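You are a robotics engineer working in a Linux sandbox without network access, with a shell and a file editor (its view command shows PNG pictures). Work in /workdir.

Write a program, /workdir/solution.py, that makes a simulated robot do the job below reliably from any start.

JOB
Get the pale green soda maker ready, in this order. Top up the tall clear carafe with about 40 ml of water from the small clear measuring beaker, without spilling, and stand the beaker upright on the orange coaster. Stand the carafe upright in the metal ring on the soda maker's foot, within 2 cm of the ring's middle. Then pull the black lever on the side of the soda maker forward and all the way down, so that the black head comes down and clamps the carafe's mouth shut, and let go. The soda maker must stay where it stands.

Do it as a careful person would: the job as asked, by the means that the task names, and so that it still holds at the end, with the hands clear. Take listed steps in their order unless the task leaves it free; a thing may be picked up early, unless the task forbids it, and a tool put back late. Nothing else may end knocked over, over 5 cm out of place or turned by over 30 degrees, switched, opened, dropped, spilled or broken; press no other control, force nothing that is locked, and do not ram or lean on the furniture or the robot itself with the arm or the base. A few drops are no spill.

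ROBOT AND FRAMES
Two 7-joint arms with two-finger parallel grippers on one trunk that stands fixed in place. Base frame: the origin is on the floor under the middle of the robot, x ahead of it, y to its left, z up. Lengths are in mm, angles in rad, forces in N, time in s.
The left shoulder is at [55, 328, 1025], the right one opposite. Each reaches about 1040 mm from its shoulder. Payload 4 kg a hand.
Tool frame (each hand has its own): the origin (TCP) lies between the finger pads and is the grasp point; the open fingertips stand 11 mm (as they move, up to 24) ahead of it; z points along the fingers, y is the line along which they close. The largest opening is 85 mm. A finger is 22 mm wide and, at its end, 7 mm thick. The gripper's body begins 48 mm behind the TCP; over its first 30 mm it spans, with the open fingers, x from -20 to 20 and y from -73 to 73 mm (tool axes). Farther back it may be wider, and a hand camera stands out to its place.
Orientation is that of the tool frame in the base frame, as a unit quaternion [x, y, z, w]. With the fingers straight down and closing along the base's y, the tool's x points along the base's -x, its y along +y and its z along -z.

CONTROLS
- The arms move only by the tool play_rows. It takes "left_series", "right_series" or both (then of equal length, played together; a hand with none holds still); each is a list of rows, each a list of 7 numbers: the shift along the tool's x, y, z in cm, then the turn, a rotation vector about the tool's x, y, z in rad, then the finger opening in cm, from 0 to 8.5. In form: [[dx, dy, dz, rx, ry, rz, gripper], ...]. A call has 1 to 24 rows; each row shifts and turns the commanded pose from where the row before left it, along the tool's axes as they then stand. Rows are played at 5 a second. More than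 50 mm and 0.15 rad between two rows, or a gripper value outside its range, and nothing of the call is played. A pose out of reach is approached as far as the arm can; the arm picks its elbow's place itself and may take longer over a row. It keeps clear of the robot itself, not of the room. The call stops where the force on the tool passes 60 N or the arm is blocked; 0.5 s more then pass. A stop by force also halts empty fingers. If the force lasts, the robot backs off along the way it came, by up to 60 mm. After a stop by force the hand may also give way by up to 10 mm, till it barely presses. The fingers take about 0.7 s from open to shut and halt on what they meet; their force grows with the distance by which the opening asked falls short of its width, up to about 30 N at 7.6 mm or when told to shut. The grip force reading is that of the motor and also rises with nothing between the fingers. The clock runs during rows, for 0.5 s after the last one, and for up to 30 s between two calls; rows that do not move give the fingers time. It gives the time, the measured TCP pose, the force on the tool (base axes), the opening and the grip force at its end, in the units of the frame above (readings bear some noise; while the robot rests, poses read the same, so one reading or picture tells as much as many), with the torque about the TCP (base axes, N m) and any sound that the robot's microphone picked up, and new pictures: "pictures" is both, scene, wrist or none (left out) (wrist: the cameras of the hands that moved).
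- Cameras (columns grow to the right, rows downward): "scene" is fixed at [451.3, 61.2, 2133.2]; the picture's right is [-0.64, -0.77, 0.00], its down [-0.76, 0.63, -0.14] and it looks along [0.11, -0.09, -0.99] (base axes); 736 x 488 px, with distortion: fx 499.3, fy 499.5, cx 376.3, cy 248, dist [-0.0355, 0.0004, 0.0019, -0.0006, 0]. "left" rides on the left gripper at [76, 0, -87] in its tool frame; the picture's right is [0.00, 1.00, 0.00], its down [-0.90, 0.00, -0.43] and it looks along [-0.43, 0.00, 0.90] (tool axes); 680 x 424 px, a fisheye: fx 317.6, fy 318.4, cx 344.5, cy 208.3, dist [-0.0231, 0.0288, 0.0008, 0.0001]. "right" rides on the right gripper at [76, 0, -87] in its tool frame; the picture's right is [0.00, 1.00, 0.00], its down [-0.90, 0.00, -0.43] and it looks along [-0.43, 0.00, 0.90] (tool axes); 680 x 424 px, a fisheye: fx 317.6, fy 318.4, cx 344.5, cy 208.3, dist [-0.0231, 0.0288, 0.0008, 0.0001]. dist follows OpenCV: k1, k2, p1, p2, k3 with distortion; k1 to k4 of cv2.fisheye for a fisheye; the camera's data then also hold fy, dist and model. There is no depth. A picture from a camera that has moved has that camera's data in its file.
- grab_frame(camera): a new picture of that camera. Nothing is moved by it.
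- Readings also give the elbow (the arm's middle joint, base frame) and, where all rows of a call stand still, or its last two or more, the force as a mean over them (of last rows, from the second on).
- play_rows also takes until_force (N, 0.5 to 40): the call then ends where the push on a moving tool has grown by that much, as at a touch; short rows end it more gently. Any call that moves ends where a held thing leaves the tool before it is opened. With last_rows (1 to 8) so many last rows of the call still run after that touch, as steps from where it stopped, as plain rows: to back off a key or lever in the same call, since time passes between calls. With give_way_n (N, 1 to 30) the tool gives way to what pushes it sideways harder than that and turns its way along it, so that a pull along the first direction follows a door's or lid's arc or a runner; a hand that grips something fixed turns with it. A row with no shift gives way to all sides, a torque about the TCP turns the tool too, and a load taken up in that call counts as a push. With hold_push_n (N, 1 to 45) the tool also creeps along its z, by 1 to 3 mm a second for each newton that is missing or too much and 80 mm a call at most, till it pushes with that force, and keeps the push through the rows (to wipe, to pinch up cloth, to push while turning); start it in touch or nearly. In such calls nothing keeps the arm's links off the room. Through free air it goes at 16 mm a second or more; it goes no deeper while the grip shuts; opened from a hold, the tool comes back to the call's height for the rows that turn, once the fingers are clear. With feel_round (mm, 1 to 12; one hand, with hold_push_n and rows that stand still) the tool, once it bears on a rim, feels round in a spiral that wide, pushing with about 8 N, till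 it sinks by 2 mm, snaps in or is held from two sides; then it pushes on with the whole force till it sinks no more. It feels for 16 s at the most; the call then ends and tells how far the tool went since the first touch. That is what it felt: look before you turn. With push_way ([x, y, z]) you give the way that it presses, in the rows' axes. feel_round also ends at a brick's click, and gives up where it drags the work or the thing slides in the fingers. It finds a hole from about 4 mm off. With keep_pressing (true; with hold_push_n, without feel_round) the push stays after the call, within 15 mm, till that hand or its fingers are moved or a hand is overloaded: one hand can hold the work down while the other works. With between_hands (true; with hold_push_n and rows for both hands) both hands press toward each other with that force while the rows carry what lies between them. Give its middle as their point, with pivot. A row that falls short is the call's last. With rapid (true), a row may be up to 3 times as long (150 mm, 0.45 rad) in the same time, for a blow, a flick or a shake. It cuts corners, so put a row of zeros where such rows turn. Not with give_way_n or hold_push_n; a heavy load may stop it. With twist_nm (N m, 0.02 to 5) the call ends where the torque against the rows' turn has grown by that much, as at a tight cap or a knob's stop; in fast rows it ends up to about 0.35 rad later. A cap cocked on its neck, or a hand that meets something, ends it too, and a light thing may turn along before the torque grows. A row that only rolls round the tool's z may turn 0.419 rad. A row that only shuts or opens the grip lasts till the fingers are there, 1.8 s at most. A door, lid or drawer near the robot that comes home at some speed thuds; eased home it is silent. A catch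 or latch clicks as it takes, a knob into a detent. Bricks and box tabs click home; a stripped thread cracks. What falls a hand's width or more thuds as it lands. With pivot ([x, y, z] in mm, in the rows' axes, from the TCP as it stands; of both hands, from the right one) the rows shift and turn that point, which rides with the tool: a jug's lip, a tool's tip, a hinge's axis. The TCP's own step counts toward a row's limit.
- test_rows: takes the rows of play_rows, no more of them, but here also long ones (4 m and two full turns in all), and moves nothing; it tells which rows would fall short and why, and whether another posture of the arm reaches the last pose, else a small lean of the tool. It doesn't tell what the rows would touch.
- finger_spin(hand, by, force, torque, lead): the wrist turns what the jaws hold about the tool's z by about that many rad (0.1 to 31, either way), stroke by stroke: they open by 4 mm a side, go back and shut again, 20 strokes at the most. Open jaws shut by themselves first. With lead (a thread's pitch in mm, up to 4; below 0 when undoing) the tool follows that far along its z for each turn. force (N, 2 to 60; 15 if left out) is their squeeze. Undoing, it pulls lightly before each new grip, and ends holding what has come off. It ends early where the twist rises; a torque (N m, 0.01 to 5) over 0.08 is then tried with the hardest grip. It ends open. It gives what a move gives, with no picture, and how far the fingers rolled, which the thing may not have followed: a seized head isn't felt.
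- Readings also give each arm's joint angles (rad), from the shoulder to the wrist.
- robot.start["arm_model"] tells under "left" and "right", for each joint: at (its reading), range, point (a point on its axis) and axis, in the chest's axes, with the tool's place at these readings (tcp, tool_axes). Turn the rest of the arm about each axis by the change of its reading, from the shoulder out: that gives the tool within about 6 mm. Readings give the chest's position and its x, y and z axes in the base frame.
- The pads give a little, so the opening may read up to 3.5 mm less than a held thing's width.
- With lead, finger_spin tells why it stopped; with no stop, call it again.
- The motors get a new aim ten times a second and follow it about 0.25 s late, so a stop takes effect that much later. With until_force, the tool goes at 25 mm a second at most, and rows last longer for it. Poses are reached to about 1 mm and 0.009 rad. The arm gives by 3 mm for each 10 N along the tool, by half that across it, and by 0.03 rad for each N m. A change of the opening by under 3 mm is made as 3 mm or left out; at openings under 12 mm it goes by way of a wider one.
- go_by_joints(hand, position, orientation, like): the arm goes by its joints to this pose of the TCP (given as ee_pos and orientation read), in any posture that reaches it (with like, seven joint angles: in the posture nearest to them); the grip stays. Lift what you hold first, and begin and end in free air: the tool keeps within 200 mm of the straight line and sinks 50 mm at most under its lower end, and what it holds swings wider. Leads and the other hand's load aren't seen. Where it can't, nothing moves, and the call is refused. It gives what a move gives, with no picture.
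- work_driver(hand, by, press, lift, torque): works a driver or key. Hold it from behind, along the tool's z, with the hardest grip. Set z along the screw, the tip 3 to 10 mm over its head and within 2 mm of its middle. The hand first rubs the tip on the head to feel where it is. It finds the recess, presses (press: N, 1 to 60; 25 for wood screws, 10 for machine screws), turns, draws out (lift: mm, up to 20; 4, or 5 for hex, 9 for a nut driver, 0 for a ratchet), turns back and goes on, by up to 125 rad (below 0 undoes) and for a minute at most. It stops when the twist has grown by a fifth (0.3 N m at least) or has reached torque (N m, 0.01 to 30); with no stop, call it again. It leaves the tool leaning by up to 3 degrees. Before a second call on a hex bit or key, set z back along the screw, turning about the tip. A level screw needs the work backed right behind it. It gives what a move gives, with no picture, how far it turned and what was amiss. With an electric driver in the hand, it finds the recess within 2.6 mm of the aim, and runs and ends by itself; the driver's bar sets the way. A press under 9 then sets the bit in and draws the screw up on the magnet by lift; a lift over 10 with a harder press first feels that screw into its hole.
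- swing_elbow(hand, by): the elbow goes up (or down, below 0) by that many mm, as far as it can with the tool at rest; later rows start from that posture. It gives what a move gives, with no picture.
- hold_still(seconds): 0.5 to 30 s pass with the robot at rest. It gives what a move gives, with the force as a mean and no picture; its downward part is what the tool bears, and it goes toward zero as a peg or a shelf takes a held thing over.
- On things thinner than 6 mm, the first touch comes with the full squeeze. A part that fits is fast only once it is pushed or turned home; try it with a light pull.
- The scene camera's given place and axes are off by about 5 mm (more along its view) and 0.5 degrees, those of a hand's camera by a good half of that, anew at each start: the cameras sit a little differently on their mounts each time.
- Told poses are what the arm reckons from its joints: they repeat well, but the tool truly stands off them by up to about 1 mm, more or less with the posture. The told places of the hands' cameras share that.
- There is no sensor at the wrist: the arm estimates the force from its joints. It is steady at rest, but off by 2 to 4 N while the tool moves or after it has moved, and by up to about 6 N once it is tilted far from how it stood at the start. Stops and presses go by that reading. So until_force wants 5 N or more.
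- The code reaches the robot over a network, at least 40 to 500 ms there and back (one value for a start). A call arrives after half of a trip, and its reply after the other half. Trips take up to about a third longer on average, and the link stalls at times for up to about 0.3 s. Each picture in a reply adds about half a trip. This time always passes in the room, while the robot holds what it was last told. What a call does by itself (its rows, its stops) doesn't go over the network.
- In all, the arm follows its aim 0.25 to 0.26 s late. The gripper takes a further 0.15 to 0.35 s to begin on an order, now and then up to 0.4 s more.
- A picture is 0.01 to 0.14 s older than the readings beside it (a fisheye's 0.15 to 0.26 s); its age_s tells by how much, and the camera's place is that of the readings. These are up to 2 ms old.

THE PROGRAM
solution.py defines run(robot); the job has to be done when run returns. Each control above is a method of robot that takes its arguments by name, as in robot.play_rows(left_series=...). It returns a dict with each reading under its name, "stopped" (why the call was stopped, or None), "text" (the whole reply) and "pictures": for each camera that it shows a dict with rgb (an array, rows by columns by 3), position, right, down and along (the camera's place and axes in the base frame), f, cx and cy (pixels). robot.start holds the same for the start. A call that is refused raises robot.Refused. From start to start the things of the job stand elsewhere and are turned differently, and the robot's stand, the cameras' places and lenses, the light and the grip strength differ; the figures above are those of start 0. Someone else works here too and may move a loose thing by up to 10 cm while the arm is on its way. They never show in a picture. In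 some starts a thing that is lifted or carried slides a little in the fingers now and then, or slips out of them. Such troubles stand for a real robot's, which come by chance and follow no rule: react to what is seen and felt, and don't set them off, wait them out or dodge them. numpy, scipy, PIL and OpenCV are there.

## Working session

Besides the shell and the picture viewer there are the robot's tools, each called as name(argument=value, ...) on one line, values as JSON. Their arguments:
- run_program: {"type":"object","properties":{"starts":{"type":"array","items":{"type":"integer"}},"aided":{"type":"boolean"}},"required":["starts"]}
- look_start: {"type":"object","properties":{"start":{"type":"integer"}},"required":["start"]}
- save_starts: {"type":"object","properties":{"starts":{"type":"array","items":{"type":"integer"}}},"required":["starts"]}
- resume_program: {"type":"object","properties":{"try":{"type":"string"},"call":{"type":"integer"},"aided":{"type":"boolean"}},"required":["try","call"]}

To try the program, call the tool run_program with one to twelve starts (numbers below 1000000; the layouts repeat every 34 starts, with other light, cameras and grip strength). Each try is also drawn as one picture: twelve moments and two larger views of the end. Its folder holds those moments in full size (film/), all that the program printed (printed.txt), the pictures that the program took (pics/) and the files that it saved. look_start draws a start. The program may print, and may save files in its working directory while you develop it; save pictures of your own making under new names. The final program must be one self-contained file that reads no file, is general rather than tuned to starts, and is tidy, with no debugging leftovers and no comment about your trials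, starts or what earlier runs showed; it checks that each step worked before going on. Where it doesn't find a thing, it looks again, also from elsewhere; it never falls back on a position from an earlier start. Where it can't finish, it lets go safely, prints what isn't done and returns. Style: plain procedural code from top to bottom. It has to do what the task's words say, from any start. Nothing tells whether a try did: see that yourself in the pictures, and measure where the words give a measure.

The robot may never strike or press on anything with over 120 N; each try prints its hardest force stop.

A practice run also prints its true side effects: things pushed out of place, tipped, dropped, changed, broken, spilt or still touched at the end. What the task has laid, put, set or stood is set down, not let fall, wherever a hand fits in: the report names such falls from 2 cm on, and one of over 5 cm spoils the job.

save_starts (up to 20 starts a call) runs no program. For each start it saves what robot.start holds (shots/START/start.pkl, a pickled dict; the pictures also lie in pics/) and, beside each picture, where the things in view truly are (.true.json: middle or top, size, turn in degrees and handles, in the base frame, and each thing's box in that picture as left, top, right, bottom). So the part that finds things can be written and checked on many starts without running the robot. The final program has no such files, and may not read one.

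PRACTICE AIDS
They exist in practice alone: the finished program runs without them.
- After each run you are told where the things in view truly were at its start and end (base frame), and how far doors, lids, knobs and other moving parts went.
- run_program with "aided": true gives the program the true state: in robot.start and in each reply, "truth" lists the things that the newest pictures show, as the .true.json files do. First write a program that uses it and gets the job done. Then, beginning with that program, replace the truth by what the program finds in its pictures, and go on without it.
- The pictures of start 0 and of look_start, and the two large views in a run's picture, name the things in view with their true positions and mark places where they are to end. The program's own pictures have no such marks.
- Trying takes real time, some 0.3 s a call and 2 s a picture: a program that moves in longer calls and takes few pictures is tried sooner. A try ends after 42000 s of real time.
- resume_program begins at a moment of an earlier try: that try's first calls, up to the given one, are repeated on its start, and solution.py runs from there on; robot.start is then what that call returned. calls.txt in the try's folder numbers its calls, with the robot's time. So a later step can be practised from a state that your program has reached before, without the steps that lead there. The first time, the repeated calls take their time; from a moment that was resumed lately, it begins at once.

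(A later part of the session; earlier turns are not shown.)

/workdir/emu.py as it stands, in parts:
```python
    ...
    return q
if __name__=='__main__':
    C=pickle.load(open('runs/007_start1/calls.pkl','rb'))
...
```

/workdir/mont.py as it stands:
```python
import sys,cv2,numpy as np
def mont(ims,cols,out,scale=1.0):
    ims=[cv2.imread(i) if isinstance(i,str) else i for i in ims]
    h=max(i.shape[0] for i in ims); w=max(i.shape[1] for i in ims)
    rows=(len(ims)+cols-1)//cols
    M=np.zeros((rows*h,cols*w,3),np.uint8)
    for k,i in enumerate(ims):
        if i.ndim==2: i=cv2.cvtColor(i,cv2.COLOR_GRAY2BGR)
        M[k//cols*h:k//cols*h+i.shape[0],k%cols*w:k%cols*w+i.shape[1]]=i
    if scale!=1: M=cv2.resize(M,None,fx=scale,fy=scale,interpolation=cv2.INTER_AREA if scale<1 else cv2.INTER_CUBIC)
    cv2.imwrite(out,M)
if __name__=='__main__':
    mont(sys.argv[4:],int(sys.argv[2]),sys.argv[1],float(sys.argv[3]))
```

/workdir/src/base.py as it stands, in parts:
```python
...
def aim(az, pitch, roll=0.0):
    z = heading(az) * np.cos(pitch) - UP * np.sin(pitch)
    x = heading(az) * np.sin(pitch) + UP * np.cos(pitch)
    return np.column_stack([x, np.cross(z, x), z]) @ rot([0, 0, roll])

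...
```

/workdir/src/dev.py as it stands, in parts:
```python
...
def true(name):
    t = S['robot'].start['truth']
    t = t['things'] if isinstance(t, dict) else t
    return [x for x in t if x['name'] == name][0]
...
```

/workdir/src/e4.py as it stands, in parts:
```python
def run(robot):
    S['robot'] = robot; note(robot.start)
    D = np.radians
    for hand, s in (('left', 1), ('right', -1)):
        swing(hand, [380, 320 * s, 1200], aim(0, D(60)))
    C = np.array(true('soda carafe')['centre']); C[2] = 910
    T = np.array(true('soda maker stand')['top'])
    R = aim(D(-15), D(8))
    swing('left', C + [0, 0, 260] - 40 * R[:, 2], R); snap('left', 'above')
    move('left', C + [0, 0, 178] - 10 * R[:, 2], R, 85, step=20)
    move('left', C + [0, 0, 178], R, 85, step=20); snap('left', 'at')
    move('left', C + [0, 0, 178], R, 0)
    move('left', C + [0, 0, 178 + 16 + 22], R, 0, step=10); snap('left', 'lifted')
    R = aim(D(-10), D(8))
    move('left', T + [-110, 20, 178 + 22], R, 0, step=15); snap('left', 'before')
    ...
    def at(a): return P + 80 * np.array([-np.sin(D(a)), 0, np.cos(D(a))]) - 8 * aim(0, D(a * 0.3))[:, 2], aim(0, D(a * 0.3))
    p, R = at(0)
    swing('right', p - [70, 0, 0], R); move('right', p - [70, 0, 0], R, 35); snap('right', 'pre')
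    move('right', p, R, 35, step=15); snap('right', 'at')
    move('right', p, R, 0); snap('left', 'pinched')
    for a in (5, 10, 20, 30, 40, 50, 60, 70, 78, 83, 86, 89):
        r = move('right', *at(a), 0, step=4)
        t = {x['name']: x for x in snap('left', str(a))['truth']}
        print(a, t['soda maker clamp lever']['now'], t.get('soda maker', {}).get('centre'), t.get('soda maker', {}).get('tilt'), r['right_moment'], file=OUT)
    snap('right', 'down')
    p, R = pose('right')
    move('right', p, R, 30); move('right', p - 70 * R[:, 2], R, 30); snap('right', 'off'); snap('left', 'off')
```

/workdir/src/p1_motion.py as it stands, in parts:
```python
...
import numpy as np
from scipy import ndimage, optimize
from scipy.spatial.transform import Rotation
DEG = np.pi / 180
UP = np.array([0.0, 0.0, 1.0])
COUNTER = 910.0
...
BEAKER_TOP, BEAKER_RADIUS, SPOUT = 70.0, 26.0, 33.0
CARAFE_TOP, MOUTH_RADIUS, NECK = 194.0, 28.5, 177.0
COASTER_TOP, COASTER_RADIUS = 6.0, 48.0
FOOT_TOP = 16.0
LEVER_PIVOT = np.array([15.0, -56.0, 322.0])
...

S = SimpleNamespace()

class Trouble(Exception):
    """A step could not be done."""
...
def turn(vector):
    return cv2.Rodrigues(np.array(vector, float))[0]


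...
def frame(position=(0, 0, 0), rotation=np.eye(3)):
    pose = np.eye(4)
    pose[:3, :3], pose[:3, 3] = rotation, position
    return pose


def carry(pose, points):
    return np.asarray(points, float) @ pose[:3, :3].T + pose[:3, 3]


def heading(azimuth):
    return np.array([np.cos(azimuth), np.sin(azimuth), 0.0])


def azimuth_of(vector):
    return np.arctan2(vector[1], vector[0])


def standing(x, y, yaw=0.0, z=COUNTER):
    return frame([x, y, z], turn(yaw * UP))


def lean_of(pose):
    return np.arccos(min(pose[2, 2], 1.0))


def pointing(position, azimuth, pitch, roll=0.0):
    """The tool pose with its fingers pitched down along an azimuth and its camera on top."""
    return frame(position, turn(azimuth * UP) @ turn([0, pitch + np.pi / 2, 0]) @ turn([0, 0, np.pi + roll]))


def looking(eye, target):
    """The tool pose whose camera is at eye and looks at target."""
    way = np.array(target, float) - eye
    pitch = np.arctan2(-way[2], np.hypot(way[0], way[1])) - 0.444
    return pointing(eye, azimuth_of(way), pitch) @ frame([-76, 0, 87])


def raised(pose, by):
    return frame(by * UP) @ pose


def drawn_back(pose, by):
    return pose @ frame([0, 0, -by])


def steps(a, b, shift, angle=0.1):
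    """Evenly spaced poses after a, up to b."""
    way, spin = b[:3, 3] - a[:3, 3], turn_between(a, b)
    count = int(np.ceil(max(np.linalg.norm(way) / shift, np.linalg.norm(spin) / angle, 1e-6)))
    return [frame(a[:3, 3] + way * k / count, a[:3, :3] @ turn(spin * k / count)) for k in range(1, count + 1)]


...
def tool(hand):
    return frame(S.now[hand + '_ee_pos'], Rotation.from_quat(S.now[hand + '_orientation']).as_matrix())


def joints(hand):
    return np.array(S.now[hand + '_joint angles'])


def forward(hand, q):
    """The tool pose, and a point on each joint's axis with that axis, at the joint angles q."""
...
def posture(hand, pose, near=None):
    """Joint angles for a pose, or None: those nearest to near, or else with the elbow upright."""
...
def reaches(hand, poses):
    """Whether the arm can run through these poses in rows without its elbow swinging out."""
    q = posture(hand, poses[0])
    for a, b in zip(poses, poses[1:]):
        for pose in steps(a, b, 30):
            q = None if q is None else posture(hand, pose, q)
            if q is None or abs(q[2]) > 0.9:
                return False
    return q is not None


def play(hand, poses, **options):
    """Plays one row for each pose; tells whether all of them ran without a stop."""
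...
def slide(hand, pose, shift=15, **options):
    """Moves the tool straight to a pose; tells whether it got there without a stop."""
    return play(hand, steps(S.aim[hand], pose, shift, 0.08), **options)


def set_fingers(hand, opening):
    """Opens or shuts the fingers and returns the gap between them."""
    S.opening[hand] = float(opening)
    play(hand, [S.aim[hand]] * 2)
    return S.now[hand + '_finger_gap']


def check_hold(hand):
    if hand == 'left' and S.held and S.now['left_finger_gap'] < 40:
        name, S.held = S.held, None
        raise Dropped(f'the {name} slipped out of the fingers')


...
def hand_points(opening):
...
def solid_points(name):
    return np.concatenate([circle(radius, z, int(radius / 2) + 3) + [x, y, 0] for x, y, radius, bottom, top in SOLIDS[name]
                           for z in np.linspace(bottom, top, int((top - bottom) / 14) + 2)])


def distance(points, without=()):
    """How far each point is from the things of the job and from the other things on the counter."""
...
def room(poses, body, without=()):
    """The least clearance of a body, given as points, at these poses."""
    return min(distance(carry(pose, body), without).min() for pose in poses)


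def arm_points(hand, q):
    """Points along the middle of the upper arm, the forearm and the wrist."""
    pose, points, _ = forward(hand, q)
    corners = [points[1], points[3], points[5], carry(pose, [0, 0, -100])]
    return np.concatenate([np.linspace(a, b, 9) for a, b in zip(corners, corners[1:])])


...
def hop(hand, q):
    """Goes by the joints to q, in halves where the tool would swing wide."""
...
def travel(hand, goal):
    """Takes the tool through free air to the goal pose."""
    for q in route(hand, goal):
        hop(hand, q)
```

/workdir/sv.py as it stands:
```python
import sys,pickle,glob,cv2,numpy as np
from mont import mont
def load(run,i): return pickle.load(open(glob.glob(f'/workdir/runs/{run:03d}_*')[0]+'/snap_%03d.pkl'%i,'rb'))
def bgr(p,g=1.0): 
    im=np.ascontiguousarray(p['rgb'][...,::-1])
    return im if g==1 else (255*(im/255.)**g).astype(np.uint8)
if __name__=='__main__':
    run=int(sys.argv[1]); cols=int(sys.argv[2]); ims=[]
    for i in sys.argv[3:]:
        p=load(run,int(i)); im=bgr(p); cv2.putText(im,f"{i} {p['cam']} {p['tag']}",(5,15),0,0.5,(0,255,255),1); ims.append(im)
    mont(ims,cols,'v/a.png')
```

View /workdir/v/a.png

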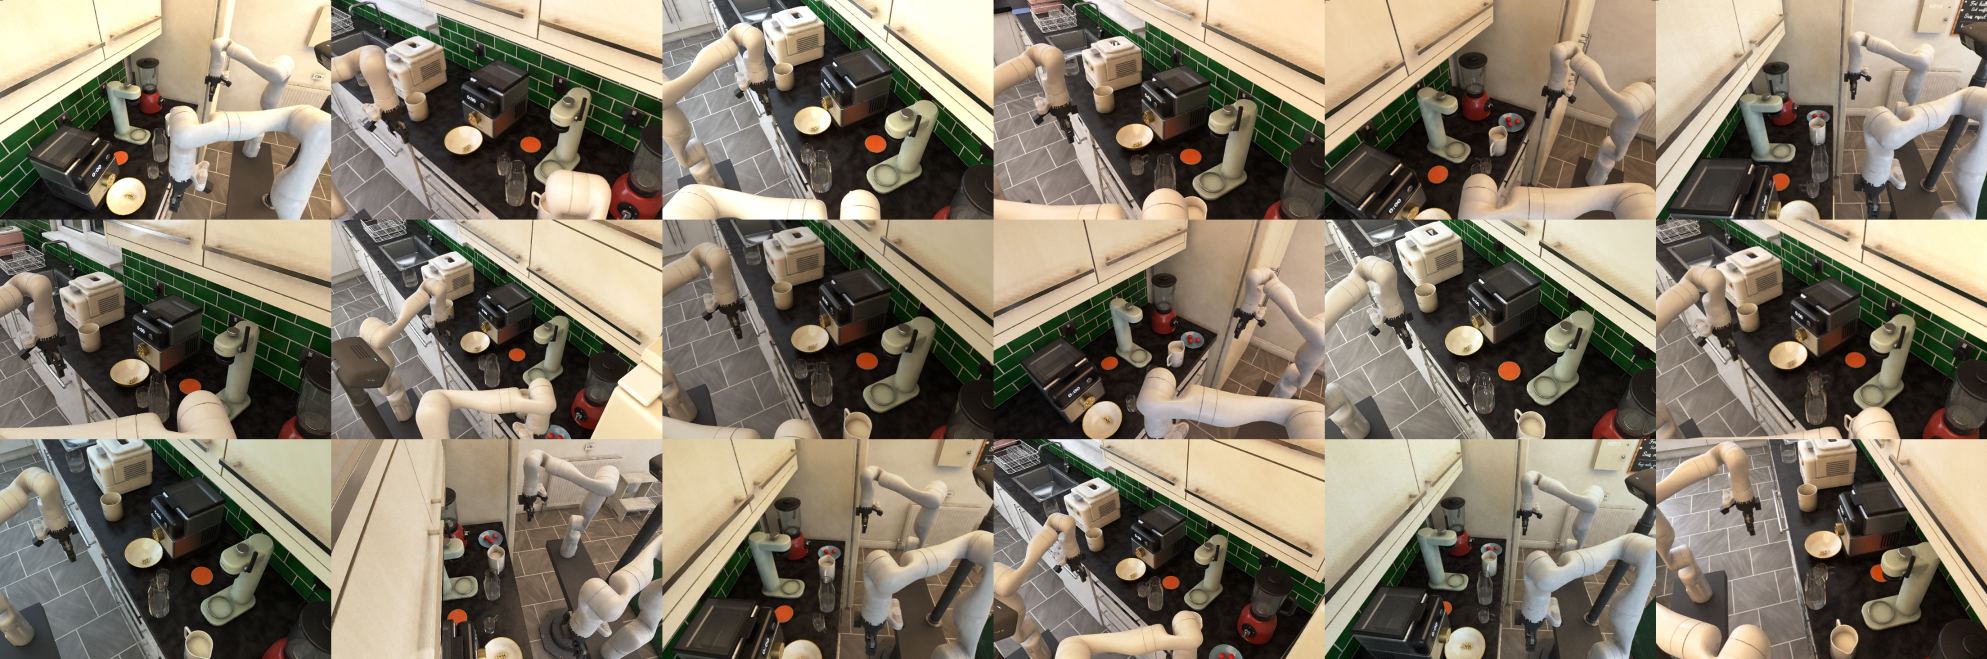

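```bash
cd /workdir && tail -32 runs/008_start1/log.txt | cut -c1-200; python - <<'E'
import pickle
st=pickle.load(open('shots/1/start.pkl','rb')); print(st['arm_model']['left']['range']); print(st.keys())
E
python sv.py 8 3 8 9 10 11 16 20 23 24 25 2>&1 | tail -1; python - <<'E'
import sys; sys.path.insert(0,'/workdir')
from sv import *
import glob
for i in range(len(glob.glob('/workdir/runs/008_start1/snap*'))):
    p=load(8,i); print(i,p['cam'],p['tag'],end=' | ')
E
```

```text
l t50.1 [ 666.6  -44.2 1116.8] e [-0.7 -0.1 -0.5] 0.003 [ 0.9  0.6  0.1  1.8 -0.9 -0.8  0.6] F [1.1, 1.3, 0.5] 85.2
J l t54.4 [419.6, 250.0, 1200.1] ik 0.000 [ 0.9 -0.7  0.6  2.3  0.1  0.2  0.3] [ 0.9 -0.7  0.6  2.3  0.   0.2  0.4] [-108.9, 538.0, 1349.0]
J r t61.0 [691.7, -116.4, 1311.7] ik 0.000 [ 0.6  0.2  0.   1.7 -1.  -0.7  0.9] [ 0.6  0.2  0.   1.7 -1.  -0.7  0.9] [144.0, -281.1, 1434.0]
r t62.7 [ 692.  -115.1 1312.5] e [0.  0.9 0.5] 0.0 [ 0.6  0.2  0.   1.7 -1.  -0.7  0.9] F [-2.8, -0.2, -1.6] 35.2
r t64.8 [ 762.4 -116.7 1311.7] e [ 0.4 -0.7 -0.3] 0.0 [ 0.5  0.4  0.   1.5 -1.  -0.6  0.9] F [-2.3, 0.1, -1.4] 35.2
r t66.6 [ 761.5 -116.2 1311.5] e [-0.5 -0.2 -0.5] 0.0 [ 0.5  0.4  0.   1.6 -1.  -0.6  0.9] F [-2.4, 0.4, -1.7] 13.6
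r t68.1 [ 758.1 -116.2 1311.3] e [ 3.1 -0.2 -0.6] 0.015 [ 0.5  0.4  0.   1.6 -1.  -0.6  0.9] F [3.2, 0.7, -1.5] 13.6
5 2.8 [800.0, -60.0, 1086.0] 0 [-0.24, -0.29, 0.27]
r t69.7 [ 748.1 -116.1 1310.7] e [-0.  -0.1 -0.5] 0.01 [ 0.6  0.3  0.1  1.5 -1.2 -0.5  1.1] F [4.5, -0.1, -1.3] 13.6
10 9.8 [800.0, -60.0, 1086.0] 0 [-0.24, -0.22, 0.15]
r t71.6 [ 734.3 -116.4 1308.7] e [-0.4 -0.4  0.7] 0.005 [ 0.6  0.3  0.1  1.6 -1.3 -0.5  1.2] F [4.3, 0.5, -0.8] 13.6
20 18.1 [798.0, -61.0, 1086.0] 0 [-0.24, -0.23, 0.17]
r t73.5 [ 723.2 -116.2 1304.6] e [ 1.1 -0.2  2.1] 0.009 [ 0.6  0.3  0.   1.6 -1.4 -0.5  1.3] F [4.8, 0.8, -1.9] 13.6
30 27.2 [798.0, -61.0, 1086.0] 0 [-0.46, -0.51, 0.13]
r t75.3 [ 710.  -115.8 1296.3] e [-0.8  0.2  1.4] 0.006 [ 0.6  0.2  0.   1.6 -1.6 -0.5  1.5] F [5.1, 0.4, 1.0] 14.0
40 39.8 [798.0, -61.0, 1086.0] 0 [-0.72, -0.11, 0.16]
r t77.2 [ 700.9 -115.8 1287.9] e [-0.1  0.2  2.4] 0.007 [ 0.6  0.2  0.   1.6 -1.7 -0.6  1.6] F [4.4, -0.5, 1.0] 14.0
50 51.7 [798.0, -61.0, 1086.0] 0 [-0.61, -0.34, -0.02]
r t79.1 [ 692.9 -115.9 1274.8] e [-0.2  0.1  0.3] 0.005 [ 0.5  0.2 -0.   1.6 -1.8 -0.6  1.7] F [3.4, 0.4, 3.4] 14.0
60 65.7 [797.0, -61.0, 1086.0] 0 [-0.37, -0.31, 0.07]
r t81.0 [ 687.4 -115.9 1260.5] e [ 0.   0.1 -1.7] 0.01 [ 0.5  0.2 -0.   1.6 -1.9 -0.6  1.8] F [5.3, 0.9, 1.3] 14.0
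70 79.7 [796.0, -61.0, 1086.0] 0 [-0.27, -0.21, 0.06]
r t82.6 [ 684.6 -115.8 1255.3] e [0.2 0.2 3.5] 0.006 [ 0.5  0.2 -0.1  1.5 -2.  -0.6  1.8] F [6.8, 1.5, 4.1] 14.0
78 85.0 [794.0, -62.0, 1086.0] 0 [-0.34, -0.23, 0.11]
r t84.3 [ 682.9 -115.9 1255.3] e [-0.4  0.1 10.2] 0.017 [ 0.5  0.2 -0.1  1.5 -2.  -0.6  1.9] F [9.5, 2.6, 15.8] 14.0
83 85.0 [793.0, -63.0, 1086.0] 0 [-0.24, -0.24, -0.01]
r t86.2 [ 682.1 -115.7 1253.3] e [-0.9  0.3 12.2] 0.015 [ 0.5  0.2 -0.1  1.5 -2.1 -0.6  1.9] F [10.4, 2.1, 25.2] 14.0
86 85.0 [793.0, -63.0, 1086.0] 0 [-0.15, -0.43, -0.11]
r t88.2 [ 678.6 -115.9 1241.9] e [-4.3  0.1  4.9] 0.016 [ 0.5  0.2 -0.1  1.5 -2.1 -0.6  1.9] F [3.3, 0.8, 30.0] 14.0
89 85.0 [791.0, -61.0, 1086.0] 0 [-0.34, -0.7, -0.04]
r t90.3 [ 678.9 -116.  1209.1] e [  0.3  -0.1 -32.8] 0.065 [ 0.5  0.3 -0.1  1.5 -2.1 -0.6  1.9] F [-0.7, -1.4, -1.4] 30.4
r t91.8 [ 615.3 -116.5 1272. ] e [-0.3 -0.5 -0.4] 0.006 [ 0.5  0.1 -0.2  1.6 -2.1 -0.7  1.9] F [-1.8, 0.0, -0.8] 30.4
[[-3.05433, 3.05433], [-2.19911, 2.19911], [-3.05433, 3.05433], [0.03491, 2.53073], [-3.05433, 3.05433], [-2.04204, 2.04204], [-3.05433, 3.05433]]
dict_keys(['stopped', 'text', 'time', 'left_ee_pos', 'left_orientation', 'left_ft_force', 'left_moment', 'left_finger_gap', 'left_grasp_force', 'left_joint angles', 'left_elbow', 'right_ee_pos', 'right_orientation', 'right_ft_force', 'right_moment', 'right_finger_gap', 'right_grasp_force', 'right_joint angles', 'right_elbow', 'chest position', 'chest axes', 'pictures', 'arm_model'])
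0 left above | 1 left at | 2 left lifted | 3 left before | 4 right before | 5 left over | 6 right over | 7 right down | 8 left left | 9 right pre | 10 right at | 11 left pinched | 12 left 5 | 13 left 10 | 14 left 20 | 15 left 30 | 16 left 40 | 17 left 50 | 18 left 60 | 19 left 70 | 20 left 78 | 21 left 83 | 22 left 86 | 23 left 89 | 24 right down | 25 right off | 26 left off | 
```

View /workdir/v/a.png

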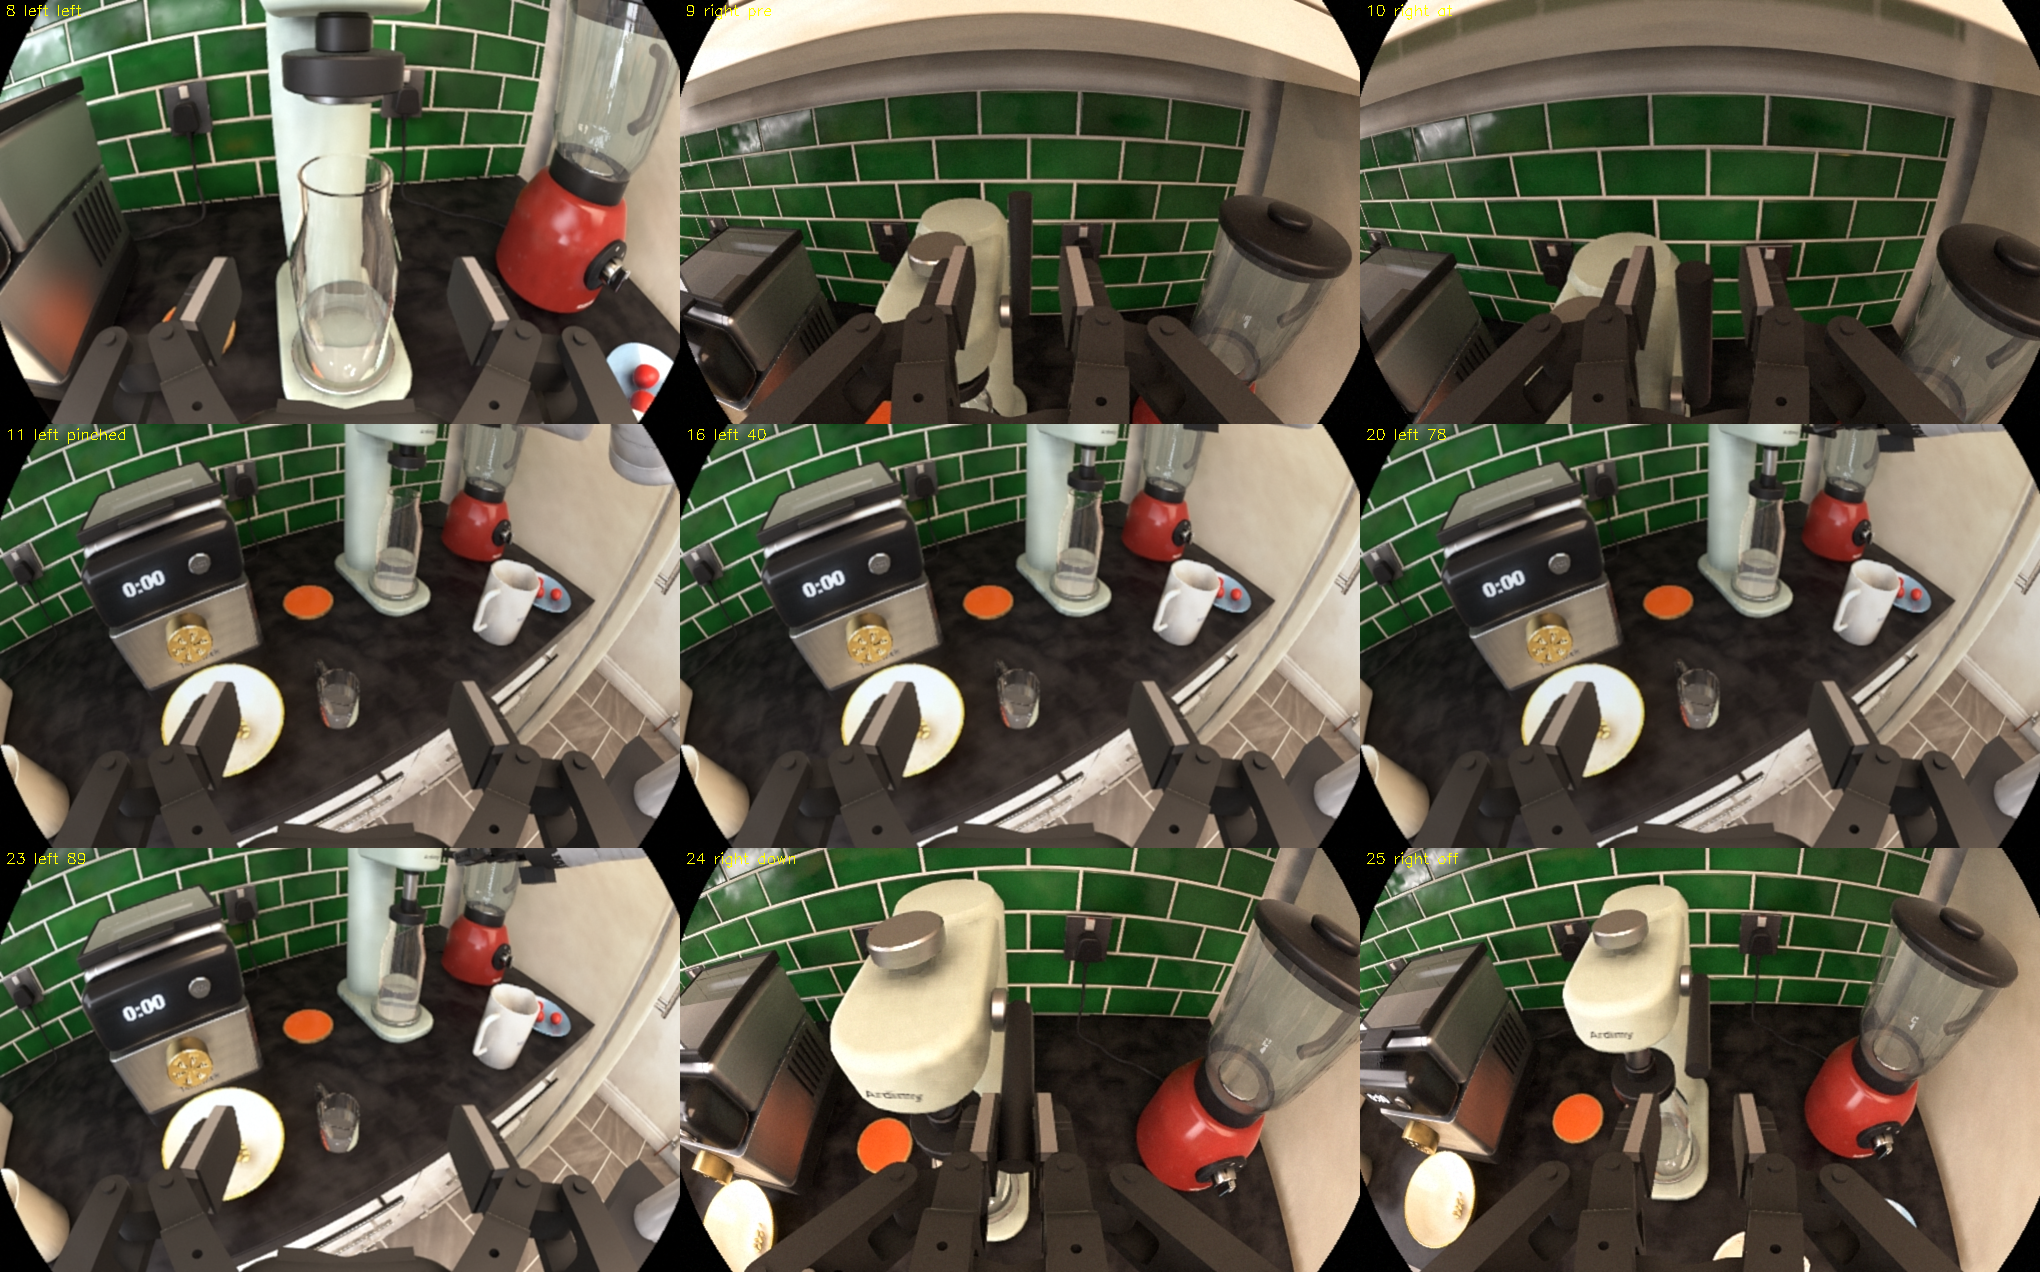

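```bash
cd /workdir && cat > src/p3_steps.py <<'E'


# ---------------------------------------------------------------- taking and setting down

def clear_ways(hand, ways, body, without=()):
    """The numbers of those ways, lists of tool poses, that are clear and in reach.

    The roomiest come first, and of about equally roomy ones the earliest.
    """
    rooms = [room([way[0]] + [pose for a, b in zip(way, way[1:]) for pose in steps(a, b, 25, 0.25)], body, without)
             for way in ways]
    for number in np.argsort(np.linspace(0, 8, len(ways)) - np.minimum(rooms, 22)):
        if rooms[number] > 3 and reaches(hand, ways[number]):
            yield number


def best_way(hand, ways, body, without=()):
    for number in clear_ways(hand, ways, body, without):
        return ways[number]
    raise Trouble('there is no room for the hand')


def laden(name, in_hand):
    """The points of the left hand with a thing in it."""
    return np.r_[hand_points(54), carry(in_hand, solid_points(name))]


def watch(target, heights, avoid):
    """Takes the right camera to where it looks down at a point and keeps clear of the left hand."""
    eyes = [target + heading(azimuth * DEG) * reach + UP * height for height in heights
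            for azimuth in (-130, -145, -115, -160, -100) for reach in (210, 250)]
    poses = [looking(eye, target) for eye in eyes]
    body = hand_points(85)
    taken = spatial.cKDTree(np.concatenate([carry(pose, body) for pose in avoid]))
    ways = [[pose] for pose in poses if taken.query(carry(pose, body))[0].min() > 45]
    travel('right', best_way('right', ways, body)[0])


def way_to_take(name, grips, serves):
    """The way in to the best of these grips that serves for what is to follow, or None."""
    ways = [[drawn_back(S.at[name] @ grip, 95), S.at[name] @ grip, raised(S.at[name] @ grip, 40)] for grip in grips]
    for number in clear_ways('left', ways, hand_points(OPENING[name]), [name]):
        if serves(np.linalg.inv(grips[number])):
            return ways[number]
    return None


def take(name, grips, serves):
    """Looks at a thing from close by, grips it and lifts it a little."""
    for _ in range(6):
        way = way_to_take(name, grips, serves)
        if way is None:
            raise Trouble(f'there is no room to take the {name}')
        grip = np.linalg.inv(S.at[name]) @ way[1]
        set_fingers('left', OPENING[name])
        travel('left', way[0])
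        if find_again(name, 'left') > 8:
            continue
        slide('left', drawn_back(S.at[name] @ grip, 85))
        if slide('left', S.at[name] @ grip, 6, until_force=10) and 45 < set_fingers('left', 0) < 60:
            S.held, S.in_hand = name, np.linalg.inv(grip)
            slide('left', raised(S.aim['left'], 25), 7)
            check_grip()
            return
        set_fingers('left', OPENING[name])
        slide('left', drawn_back(S.aim['left'], 90))
    raise Trouble(f'the {name} could not be gripped')


def lift():
    """Lifts what is held straight up, as far above the carafe as the arm reaches."""
    body = laden(S.held, S.in_hand)
    for height in (CARAFE_TOP + 20, 170, 130, 90, 60):
        pose = raised(S.aim['left'], COUNTER + height - held_pose()[2, 3])
        if reaches('left', [S.aim['left'], pose]) and room([pose], body) > 5:
            slide('left', pose, 14)
            return


def ways_to_put(in_hand, place, azimuths, lead):
    """For each azimuth of the hand, the way that brings a thing from ahead and above to stand on a place."""
    upright = np.linalg.inv(in_hand)
    ways = []
    for azimuth in azimuths:
        down = standing(*place[:2], azimuth * DEG - azimuth_of(upright[:3, 0] + upright[:3, 2]), place[2]) @ upright
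        ways.append([frame(-heading(azimuth * DEG) * lead) @ raised(down, 32), raised(down, 26), down])
    return ways


def let_go():
    """Opens the fingers round what stands, and draws the hand back."""
    name, S.at[S.held] = S.held, standing(*held_pose()[:2, 3], azimuth_of(held_pose()[:3, 0]), held_pose()[2, 3])
    S.held = None
    set_fingers('left', OPENING[name])
    slide('left', drawn_back(S.aim['left'], 95), 12)


def lower(down):
    """Lowers what is held till it bears; tells by how much it then stands too high."""
    slide('left', raised(down, 12), 6)
    if slide('left', raised(down, -14), 3, until_force=7):
        raise Trouble(f'the {S.held} met nothing to stand on')
    return tool('left')[2, 3] - down[2, 3]


def put_aside(serves):
    """Stands what is held on a free part of the counter from where it can be taken again as needed."""
    name, home = S.held, S.at[S.held][:3, 3]
    others = [pose[:3, 3] for other, pose in S.at.items() if other != name]
    places = [home + share * (other - home) for share in (0, 0.15, 0.3, 0.45, 0.6) for other in others][2:]
    azimuths = [0, -30, 30, -60, 60, 180, 150, -150]
    ways = [way for place in places for way in ways_to_put(S.in_hand, [*place[:2], COUNTER], azimuths, 0)]
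    ways = [[drawn_back(way[-1], 95), way[-1]] for way in ways]
    body = np.r_[laden(name, S.in_hand), hand_points(OPENING[name])]
    for number in clear_ways('left', ways, body):
        before, S.at[name] = S.at[name], ways[number][-1] @ S.in_hand
        good, S.at[name] = serves(), before
        if good:
            travel('left', ways[number][0])
            slide('left', raised(ways[number][-1], 25))
            lower(ways[number][-1])
            return let_go()
    raise Trouble(f'there is no room to set the {name} down')


# ---------------------------------------------------------------- the job

def beaker_grips(pitches):
    return [pointing([0, 0, BEAKER_TOP - 21], (side + offset) * DEG, pitch * DEG)
            for pitch in pitches for offset in (0, 20, -20, 38, -38) for side in (180, 0)]


def carafe_grips():
    return [pointing([0, 0, NECK], azimuth * DEG - azimuth_of(S.at['carafe'][:3, 0]), 8 * DEG)
            for azimuth in (-20, -10, -30, 0, -40, 10, -50, 20, -60)]


def pouring(in_hand, azimuth, tilt, above=0.0):
    """The tool pose that holds the tilted beaker with its spout just over the carafe's mouth."""
    height = CARAFE_TOP + max(13, (21 * np.cos(tilt) - 1) / np.sin(tilt)) + above
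    lip = S.at['carafe'][:3, 3] + height * UP - 8 * heading(azimuth)
    beaker = frame(lip, turn(azimuth * UP) @ turn([0, tilt, 0])) @ frame([-SPOUT, 0, -BEAKER_TOP])
    return beaker @ np.linalg.inv(in_hand)


def pouring_azimuth(in_hand):
    """The best way round to pour with this grip, or None."""
    toward_arm = azimuth_of(forward('left', joints('left'))[1][1] - S.at['carafe'][:3, 3])
    azimuths = toward_arm + np.array([0, -15, 15, -30, 30, -45, 45, -60, -75]) * DEG
    ways = [[pouring(in_hand, azimuth, READY_TILT, 40)] + [pouring(in_hand, azimuth, tilt * DEG) for tilt in (30, 55, 82)]
            for azimuth in azimuths]
    beaker = solid_points('beaker')
    for number in clear_ways('left', ways, np.r_[hand_points(54), carry(in_hand, beaker[beaker[:, 0] < -10])]):
        return azimuths[number]
    return None


def way_to_coaster(in_hand):
    place = S.at['coaster'][:3, 3] + COASTER_TOP * UP
    ways = ways_to_put(in_hand, place, (0, -8, 8, -16, 16, -25, 25, -40), 70)
    for number in clear_ways('left', ways, np.r_[laden('beaker', in_hand), hand_points(OPENING['beaker'])], ['coaster']):
        return ways[number]
    return None


def top_up():
    grips = beaker_grips([90])
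    take('beaker', grips, lambda in_hand: pouring_azimuth(in_hand) is not None)
    lift()
    azimuth = pouring_azimuth(S.in_hand)
    way = [pouring(S.in_hand, azimuth, tilt * DEG) for tilt in (25, 55, 82)]
    watch(S.at['carafe'][:3, 3] + 105 * UP, (170, 200, 230), way + [tool('left')])
    find_again('carafe', 'right')
    travel('left', pouring(S.in_hand, azimuth, READY_TILT, 40))
    check_grip()
    find_again('carafe', 'right')
    slide('left', pouring(S.in_hand, azimuth, 30 * DEG), 8)
    look('right')
    tilts = np.r_[np.linspace(30, TEST_TILT, 9)[1:], [TEST_TILT] * TEST_HOLD, np.linspace(TEST_TILT, 30, 8)[1:]]
    play('left', [pouring(S.in_hand, azimuth, tilt * DEG) for tilt in tilts])
    slide('left', pouring(S.in_hand, azimuth, READY_TILT, 40), 10)
    S.robot.hold_still(seconds=1)
    look('right')
    check_grip()


def beaker_to_coaster():
    grips = beaker_grips([52, 40, 64, 28])
    serves = lambda in_hand: way_to_coaster(in_hand) is not None
    if S.held:
        put_aside(lambda: way_to_take('beaker', grips, serves) is not None)
    take('beaker', grips, serves)
    travel('left', way_to_coaster(S.in_hand)[0])
    check_grip()
    find_again('coaster', 'left')
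    way = way_to_coaster(S.in_hand)
    slide('left', way[1], 10)
    lower(way[2])
    let_go()
    find_again('beaker', 'left')


def way_to_ring(in_hand):
    ways = ways_to_put(in_hand, carry(S.at['maker'], [0, 0, FOOT_TOP]), (-15, -25, -5, -35, 5), 125)
    for number in clear_ways('left', ways, hand_points(85)):
        return ways[number]
    return None


def carafe_to_ring():
    take('carafe', carafe_grips(), lambda in_hand: way_to_ring(in_hand) is not None)
    slide('left', raised(S.aim['left'], 20), 8)
    way = way_to_ring(S.in_hand)
    travel('left', way[0])
    watch(carry(S.at['maker'], [0, 0, 110]), (170, 200, 140), way)
    find_again('maker', 'right')
    check_grip()
    way = way_to_ring(S.in_hand)
    slide('left', way[1], 10)
    look('right')
    check_grip()
    way = way_to_ring(S.in_hand)
    lower(way[2])
    let_go()
    find_again('carafe', 'left', 'right')


def on_lever(angle):
    """The tool pose that pinches the lever's end when it has been pulled by this angle."""
    pinch = pointing([0, 0, 76], 0, -28 * DEG) @ frame([0, 0, -5])
    return S.at['maker'] @ frame(LEVER_PIVOT, turn([0, -angle, 0])) @ pinch


def clamp():
    travel('left', looking(carry(S.at['maker'], [-250, 150, 330]), carry(S.at['maker'], [0, 0, 200])))
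    set_fingers('right', 36)
    travel('right', drawn_back(on_lever(0), 70))
    find_again('maker', 'left', 'right')
    slide('right', on_lever(0), 6, until_force=10)
    set_fingers('right', 0)
    for end in range(10, 81, 10):
        play('right', [on_lever(angle * DEG) for angle in np.linspace(end - 10, end, 5)[1:]])
        look('left')
    play('right', [on_lever(angle * DEG) for angle in np.arange(81, 93, 1.0)], until_force=10)
    look('left')
    set_fingers('right', 26)
    slide('right', drawn_back(S.aim['right'], 80), 10)
    look('right')
    look('left')


def run(robot):
    S.robot, S.now, S.held, S.at = robot, dict(robot.start), None, {}
    S.aim = {hand: tool(hand) for hand in ('left', 'right')}
    S.opening = {'left': 85.0, 'right': 85.0}
    try:
        survey()
        for step in (top_up, beaker_to_coaster, carafe_to_ring, clamp):
            step()
    except (Trouble, robot.Refused) as trouble:
        print('Not done:', trouble)
E
python - <<'E'
s=open('/workdir/src/p1_motion.py').read()
s=s.replace("from scipy import ndimage, optimize","from scipy import ndimage, optimize, spatial")
s=s.replace("S = SimpleNamespace()","OPENING = {'beaker': 70.0, 'carafe': 85.0}\nREADY_TILT = 24 * DEG\n\nS = SimpleNamespace()")
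s=s.replace('''    q = posture(hand, poses[0])
    for a, b in zip(poses, poses[1:]):
        for pose in steps(a, b, 30):
            q = None if q is None else posture(hand, pose, q)
            if q is None or abs(q[2]) > 0.9:
                return False
    return q is not None''','''    q = None
    for pose in poses[:1] + [pose for a, b in zip(poses, poses[1:]) for pose in steps(a, b, 30)]:
        q = posture(hand, pose, q)
        if q is None or abs(q[2]) > 0.9 or distance(arm_points(hand, q)[:18]).min() < 60:
            return False
    return True''')
s=s.replace('''"""Whether the arm can run through these poses in rows without its elbow swinging out."""''','''"""Whether the arm can run through these poses in rows, clear of things and with its elbow upright."""''')
s=s.replace('''def check_hold(hand):''','''def held_pose():
    return tool('left') @ S.in_hand


def check_hold(hand):''')
open('/workdir/src/p1_motion.py','w').write(s)
E
cat > src/stub.py <<'E'


# ---------------------------------------------------------------- truth stand-ins (dev only)
TEST_TILT, TEST_HOLD = 68, 5
NAMES = {'beaker': 'small measuring beaker', 'carafe': 'soda carafe', 'coaster': 'cork coaster', 'maker': 'soda maker stand'}
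TRUTH = {}

def true_pose(name):
    t = TRUTH[NAMES[name]]
    if name == 'maker':
        return standing(*t['top'][:2], (t['yaw'] + 90) * DEG)
    yaw = t['yaw'] * DEG * (name == 'beaker')
    c = np.array(t['centre']) + 12 * heading(yaw) * (name == 'beaker')
    return standing(c[0], c[1], yaw, t['foot_top_z'][0])

def look(camera):
    reply = S.robot.grab_frame(camera=camera)
    TRUTH.update({t['name']: t for t in reply['truth']})
    return reply['pictures'][camera]

SURVEY = {'left': [((330, 330, 1330), (640, 80, 950)), ((380, 130, 1330), (660, 70, 950)), ((520, 190, 1340), (640, 130, 910))],
          'right': [((330, -270, 1330), (640, 20, 950)), ((400, -70, 1300), (660, 30, 980)), ((520, -90, 1340), (640, -20, 910))]}

def fake_map():
    S.map_corner, S.map_cell = np.array([-150.0, -750, 915]), 10.0
    x, y, z = np.meshgrid(*[S.map_corner[i] + 10 * np.arange(n) for i, n in enumerate((130, 150, 75))], indexing='ij')
    x, y = x - S.at['maker'][0, 3], y - S.at['maker'][1, 3]
    cyl = lambda a, b, r, top: (np.hypot(x - a, y - b) < r) & (z < top)
    full = cyl(-185, -110, 50, 1040) | cyl(-185, -45, 20, 1030) | cyl(-140, 380, 88, 965) | cyl(55, -310, 85, 1295) | cyl(-175, -310, 75, 950)
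    full |= (x > -52) & (y > 277) & (z < 1197) | (x > -88) & (abs(y - 380) < 35) & (abs(z - 1035) < 35) | (y < -455) & (x > -400) | (x > 25) & (z > 1420) | (x > 320)
    S.map = ndimage.distance_transform_edt(~full) * 10 - 3

def survey():
    TRUTH.update({t['name']: t for t in S.robot.start['truth']})
    for hand, side in (('right', -1), ('left', 1)):
        hop(hand, posture(hand, pointing([380, 320 * side, 1200], 0, 60 * DEG)))
    for hand, side in (('right', -1), ('left', 1)):
        for eye, target in SURVEY[hand]:
            hop(hand, posture(hand, looking(np.array(eye, float), target)))
            look(hand)
        if hand == 'right':
            hop(hand, posture(hand, looking(np.array(SURVEY[hand][0][0], float), SURVEY[hand][0][1])))
    look('scene')
    S.at = {name: true_pose(name) for name in NAMES}
    fake_map()

def find_again(name, *cameras):
    for camera in cameras:
        look(camera)
    before, S.at[name] = S.at[name], true_pose(name)
    moved = np.linalg.norm(before[:2, 3] - S.at[name][:2, 3])
    log('find', name, 'moved %.1f' % moved)
    return moved

def check_grip():
    look('left')
    t = TRUTH[NAMES[S.held]]
    if lean_of(held_pose()) < 5 * DEG:
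        log('grip', S.held, 'off', np.round(true_pose(S.held)[:3, 3] - held_pose()[:3, 3], 1), 'tilt', t['tilt'])
E
cat > src/rec.py <<'E'


# ---------------------------------------------------------------- recorder (dev only)
import pickle, time, traceback, sys
LOGFILE = open('log.txt', 'w', buffering=1)
def log(*a): print(*a, file=LOGFILE)

class Recorder:
    def __init__(self, robot):
        self.robot, self.start, self.Refused, self.count, self.calls = robot, robot.start, robot.Refused, 0, []
        self.keep('start', {}, robot.start)
    def keep(self, method, args, reply):
        stack = [f.name for f in traceback.extract_stack()[:-2] if f.name not in ('<module>', '<lambda>', 'run', 'job')]
        stack = [n for n in stack if n in globals()]
        pics = {c: {k: v for k, v in p.items() if k != 'rgb'} for c, p in (reply.get('pictures') or {}).items()}
        self.calls.append(dict(n=self.count, method=method, args=args, stack=stack, pics=pics, held=getattr(S, 'held', None),
                               in_hand=getattr(S, 'in_hand', None), at=dict(getattr(S, 'at', {})), reply={k: v for k, v in reply.items() if k != 'pictures'}))
        hand = args.get('hand') or ('left' if 'left_series' in args else 'right' if 'right_series' in args else None)
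        line = '%d t%.1f %s %s' % (self.count, reply.get('time', -1), '>'.join(stack), args.get('camera', ''))
        if hand:
            line += ' %s %s q%s F%s gap %s' % (hand[0], reply[hand + '_ee_pos'], np.round(reply[hand + '_joint angles'], 1).tolist(), reply[hand + '_ft_force'], reply[hand + '_finger_gap'])
        log(line)
        if reply.get('stopped'): log('   STOP', reply['stopped'])
        if method != 'start':
            for text in reply['text'].split('\n'):
                if text and not text.startswith(('time:', 'left_', 'right_', 'chest ', 'truth')): log('   >>', text[:200])
        self.count += 1
    def __getattr__(self, method):
        def call(**args):
            reply = getattr(self.robot, method)(**args)
            self.keep(method, args, reply)
            return reply
        return call

job = run
def run(robot):
    recorder = Recorder(robot)
    try:
        job(recorder)
    except Exception:
        log(traceback.format_exc()); print(traceback.format_exc()[-600:])
    finally:
        pickle.dump(recorder.calls, open('calls.pkl', 'wb'))
E
cat > fake.py <<'E'
"""Kinematic stand-in for the robot: checks planning on saved layouts."""
import sys, pickle, json, time, os, numpy as np, traceback
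os.chdir('/tmp')
G = {}
exec(compile(open('/workdir/src/p1_motion.py').read() + open('/workdir/src/stub.py').read() + open('/workdir/src/p3_steps.py').read(), 'sol', 'exec'), G)
open('/tmp/sol','w').write(open('/workdir/src/p1_motion.py').read() + open('/workdir/src/stub.py').read() + open('/workdir/src/p3_steps.py').read())
globals().update(G)
class Fake:
    class Refused(Exception): pass
    def __init__(s, n):
        s.start = pickle.load(open(f'/workdir/shots/{n}/start.pkl', 'rb')); T = {}
        for c in ('scene', 'left', 'right'):
            for t in json.load(open(f'/workdir/shots/{n}/pics/000_{c}.true.json'))['things']: T.setdefault(t['name'], t)
        if 'soda maker stand' not in T:
            p = T['soda maker clamp lever']['pivot']; T['soda maker stand'] = dict(name='soda maker stand', top=[p[0] - 15, p[1] + 50, 926], yaw=-90)
        s.start['truth'] = list(T.values()); s.q = {h: np.array(s.start[h + '_joint angles']) for h in ('left', 'right')}; s.gap = {'left': 85, 'right': 85}; s.hops = 0; s.notes = []
    def reply(s, stopped=None):
        r = dict(stopped=stopped, text='', truth=[], pictures={'left': None, 'right': None, 'scene': None}, time=0)
        for h in s.q:
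            p = forward(h, s.q[h])[0]
            r.update({h + '_ee_pos': p[:3, 3], h + '_orientation': Rotation.from_matrix(p[:3, :3]).as_quat(), h + '_joint angles': s.q[h], h + '_finger_gap': s.gap[h]})
        return r
    def go_by_joints(s, hand, position, like, orientation):
        s.q[hand] = np.array(like); s.hops += 1; return s.reply()
    def hold_still(s, seconds): return s.reply()
    def grab_frame(s, camera): return s.reply()
    def play_rows(s, left_series=None, right_series=None, until_force=None):
        h = 'left' if left_series else 'right'; p = forward(h, s.q[h])[0]
        for row in left_series or right_series:
            assert np.linalg.norm(row[:3]) <= 5 and np.linalg.norm(row[3:6]) <= 0.15, row
            p = p @ frame(np.array(row[:3]) * 10, turn(row[3:6])); q = posture(h, p, s.q[h])
            if q is None: s.notes.append('SHORT ' + traceback.extract_stack()[-4].name); return s.reply('short')
            if abs(q - s.q[h]).max() > 0.3: s.notes.append('jump %.2f ' % abs(q - s.q[h]).max() + traceback.extract_stack()[-4].name)
            s.q[h] = q; s.gap[h] = max(row[6] * 10, 50 if h == 'left' else 13)
        return s.reply('touch' if until_force and S.held else None)
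def find_again(name, *c): return 0
G['find_again'] = find_again; G['log'] = lambda *a: None
def check_grip():
    g = np.linalg.inv(S.in_hand); S.robot.notes.append('%s az%.0f p%.0f' % (S.held[0], azimuth_of(g[:3, 0] + g[:3, 2]) / DEG, np.arcsin(-g[2, 2].clip(-1,1)) / DEG))
G['check_grip'] = check_grip
def printer(*a): S.robot.notes.append('!!! ' + ' '.join(map(str, a)) + ' @' + '>'.join(f.name for f in traceback.extract_tb(sys.exc_info()[2])))
G['print'] = printer
if __name__ == '__main__':
  for n in (map(int, sys.argv[1:]) if sys.argv[1:] else range(34)):
    TRUTH.clear(); r = Fake(n); t = time.time(); run(r)
    import builtins; builtins.print(n, '%.0fs' % (time.time() - t), r.hops, ' | '.join(dict.fromkeys(r.notes)), flush=True)
E
(python fake.py $(seq 0 16) > /tmp/f1 2>&1 &  python fake.py $(seq 17 33) > /tmp/f2 2>&1; wait); cat /tmp/f1 /tmp/f2
```

```text
0 8s 20 b az180 p90 | jump 0.36 run | jump 0.37 run | jump 0.31 run | jump 0.35 run | jump 0.42 run | jump 0.39 run | b az20 p64 | !!! Not done: there is no clear way for the hand @run>beaker_to_coaster>travel>route
Traceback (most recent call last):
  File "/workdir/fake.py", line 45, in <module>
    TRUTH.clear(); r = Fake(n); t = time.time(); run(r)
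                                                 ~~~^^^
  File "sol", line 651, in run
    step()
    ~~~~^^
  File "sol", line 634, in clamp
    play('right', [on_lever(angle * DEG) for angle in np.linspace(end - 10, end, 5)[1:]])
    ~~~~^^^^^^^^^^^^^^^^^^^^^^^^^^^^^^^^^^^^^^^^^^^^^^^^^^^^^^^^^^^^^^^^^^^^^^^^^^^^^^^^^
  File "sol", line 179, in play
    reply = note(S.robot.play_rows(**{hand + '_series': rows}, **options))
                 ~~~~~~~~~~~~~~~~~^^^^^^^^^^^^^^^^^^^^^^^^^^^^^^^^^^^^^^^
  File "/workdir/fake.py", line 30, in play_rows
    assert np.linalg.norm(row[:3]) <= 5 and np.linalg.norm(row[3:6]) <= 0.15, row
           ^^^^^^^^^^^^^^^^^^^^^^^^^^^^^^^^^^^^^^^^^^^^^^^^^^^^^^^^^^^^^^^^^
AssertionError: [0.47821107521703665, 0.0356322634693078, -1.6896862541850264, -0.0018477813755353705, 0.26266120646435814, -0.002098258345841348, 0.0]
17 10s 25 b az-160 p90 | b az142 p52 | !!! Not done: there is no clear way for the hand @run>carafe_to_ring>take>travel>route
18 8s 24 b az-142 p90 | jump 0.37 run | b az160 p52 | !!! Not done: there is no clear way for the hand @run>carafe_to_ring>take>travel>route
Traceback (most recent call last):
  File "/workdir/fake.py", line 45, in <module>
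    TRUTH.clear(); r = Fake(n); t = time.time(); run(r)
                                                 ~~~^^^
  File "sol", line 651, in run
    step()
    ~~~~^^
  File "sol", line 634, in clamp
    play('right', [on_lever(angle * DEG) for angle in np.linspace(end - 10, end, 5)[1:]])
    ~~~~^^^^^^^^^^^^^^^^^^^^^^^^^^^^^^^^^^^^^^^^^^^^^^^^^^^^^^^^^^^^^^^^^^^^^^^^^^^^^^^^^
  File "sol", line 179, in play
    reply = note(S.robot.play_rows(**{hand + '_series': rows}, **options))
                 ~~~~~~~~~~~~~~~~~^^^^^^^^^^^^^^^^^^^^^^^^^^^^^^^^^^^^^^^
  File "/workdir/fake.py", line 30, in play_rows
    assert np.linalg.norm(row[:3]) <= 5 and np.linalg.norm(row[3:6]) <= 0.15, row
           ^^^^^^^^^^^^^^^^^^^^^^^^^^^^^^^^^^^^^^^^^^^^^^^^^^^^^^^^^^^^^^^^^
AssertionError: [0.1864666547344852, 0.004636734321978523, -1.3985254789986512, -0.001730792866943963, 0.22116099783816687, -0.003867665065427522, 0.0]
```

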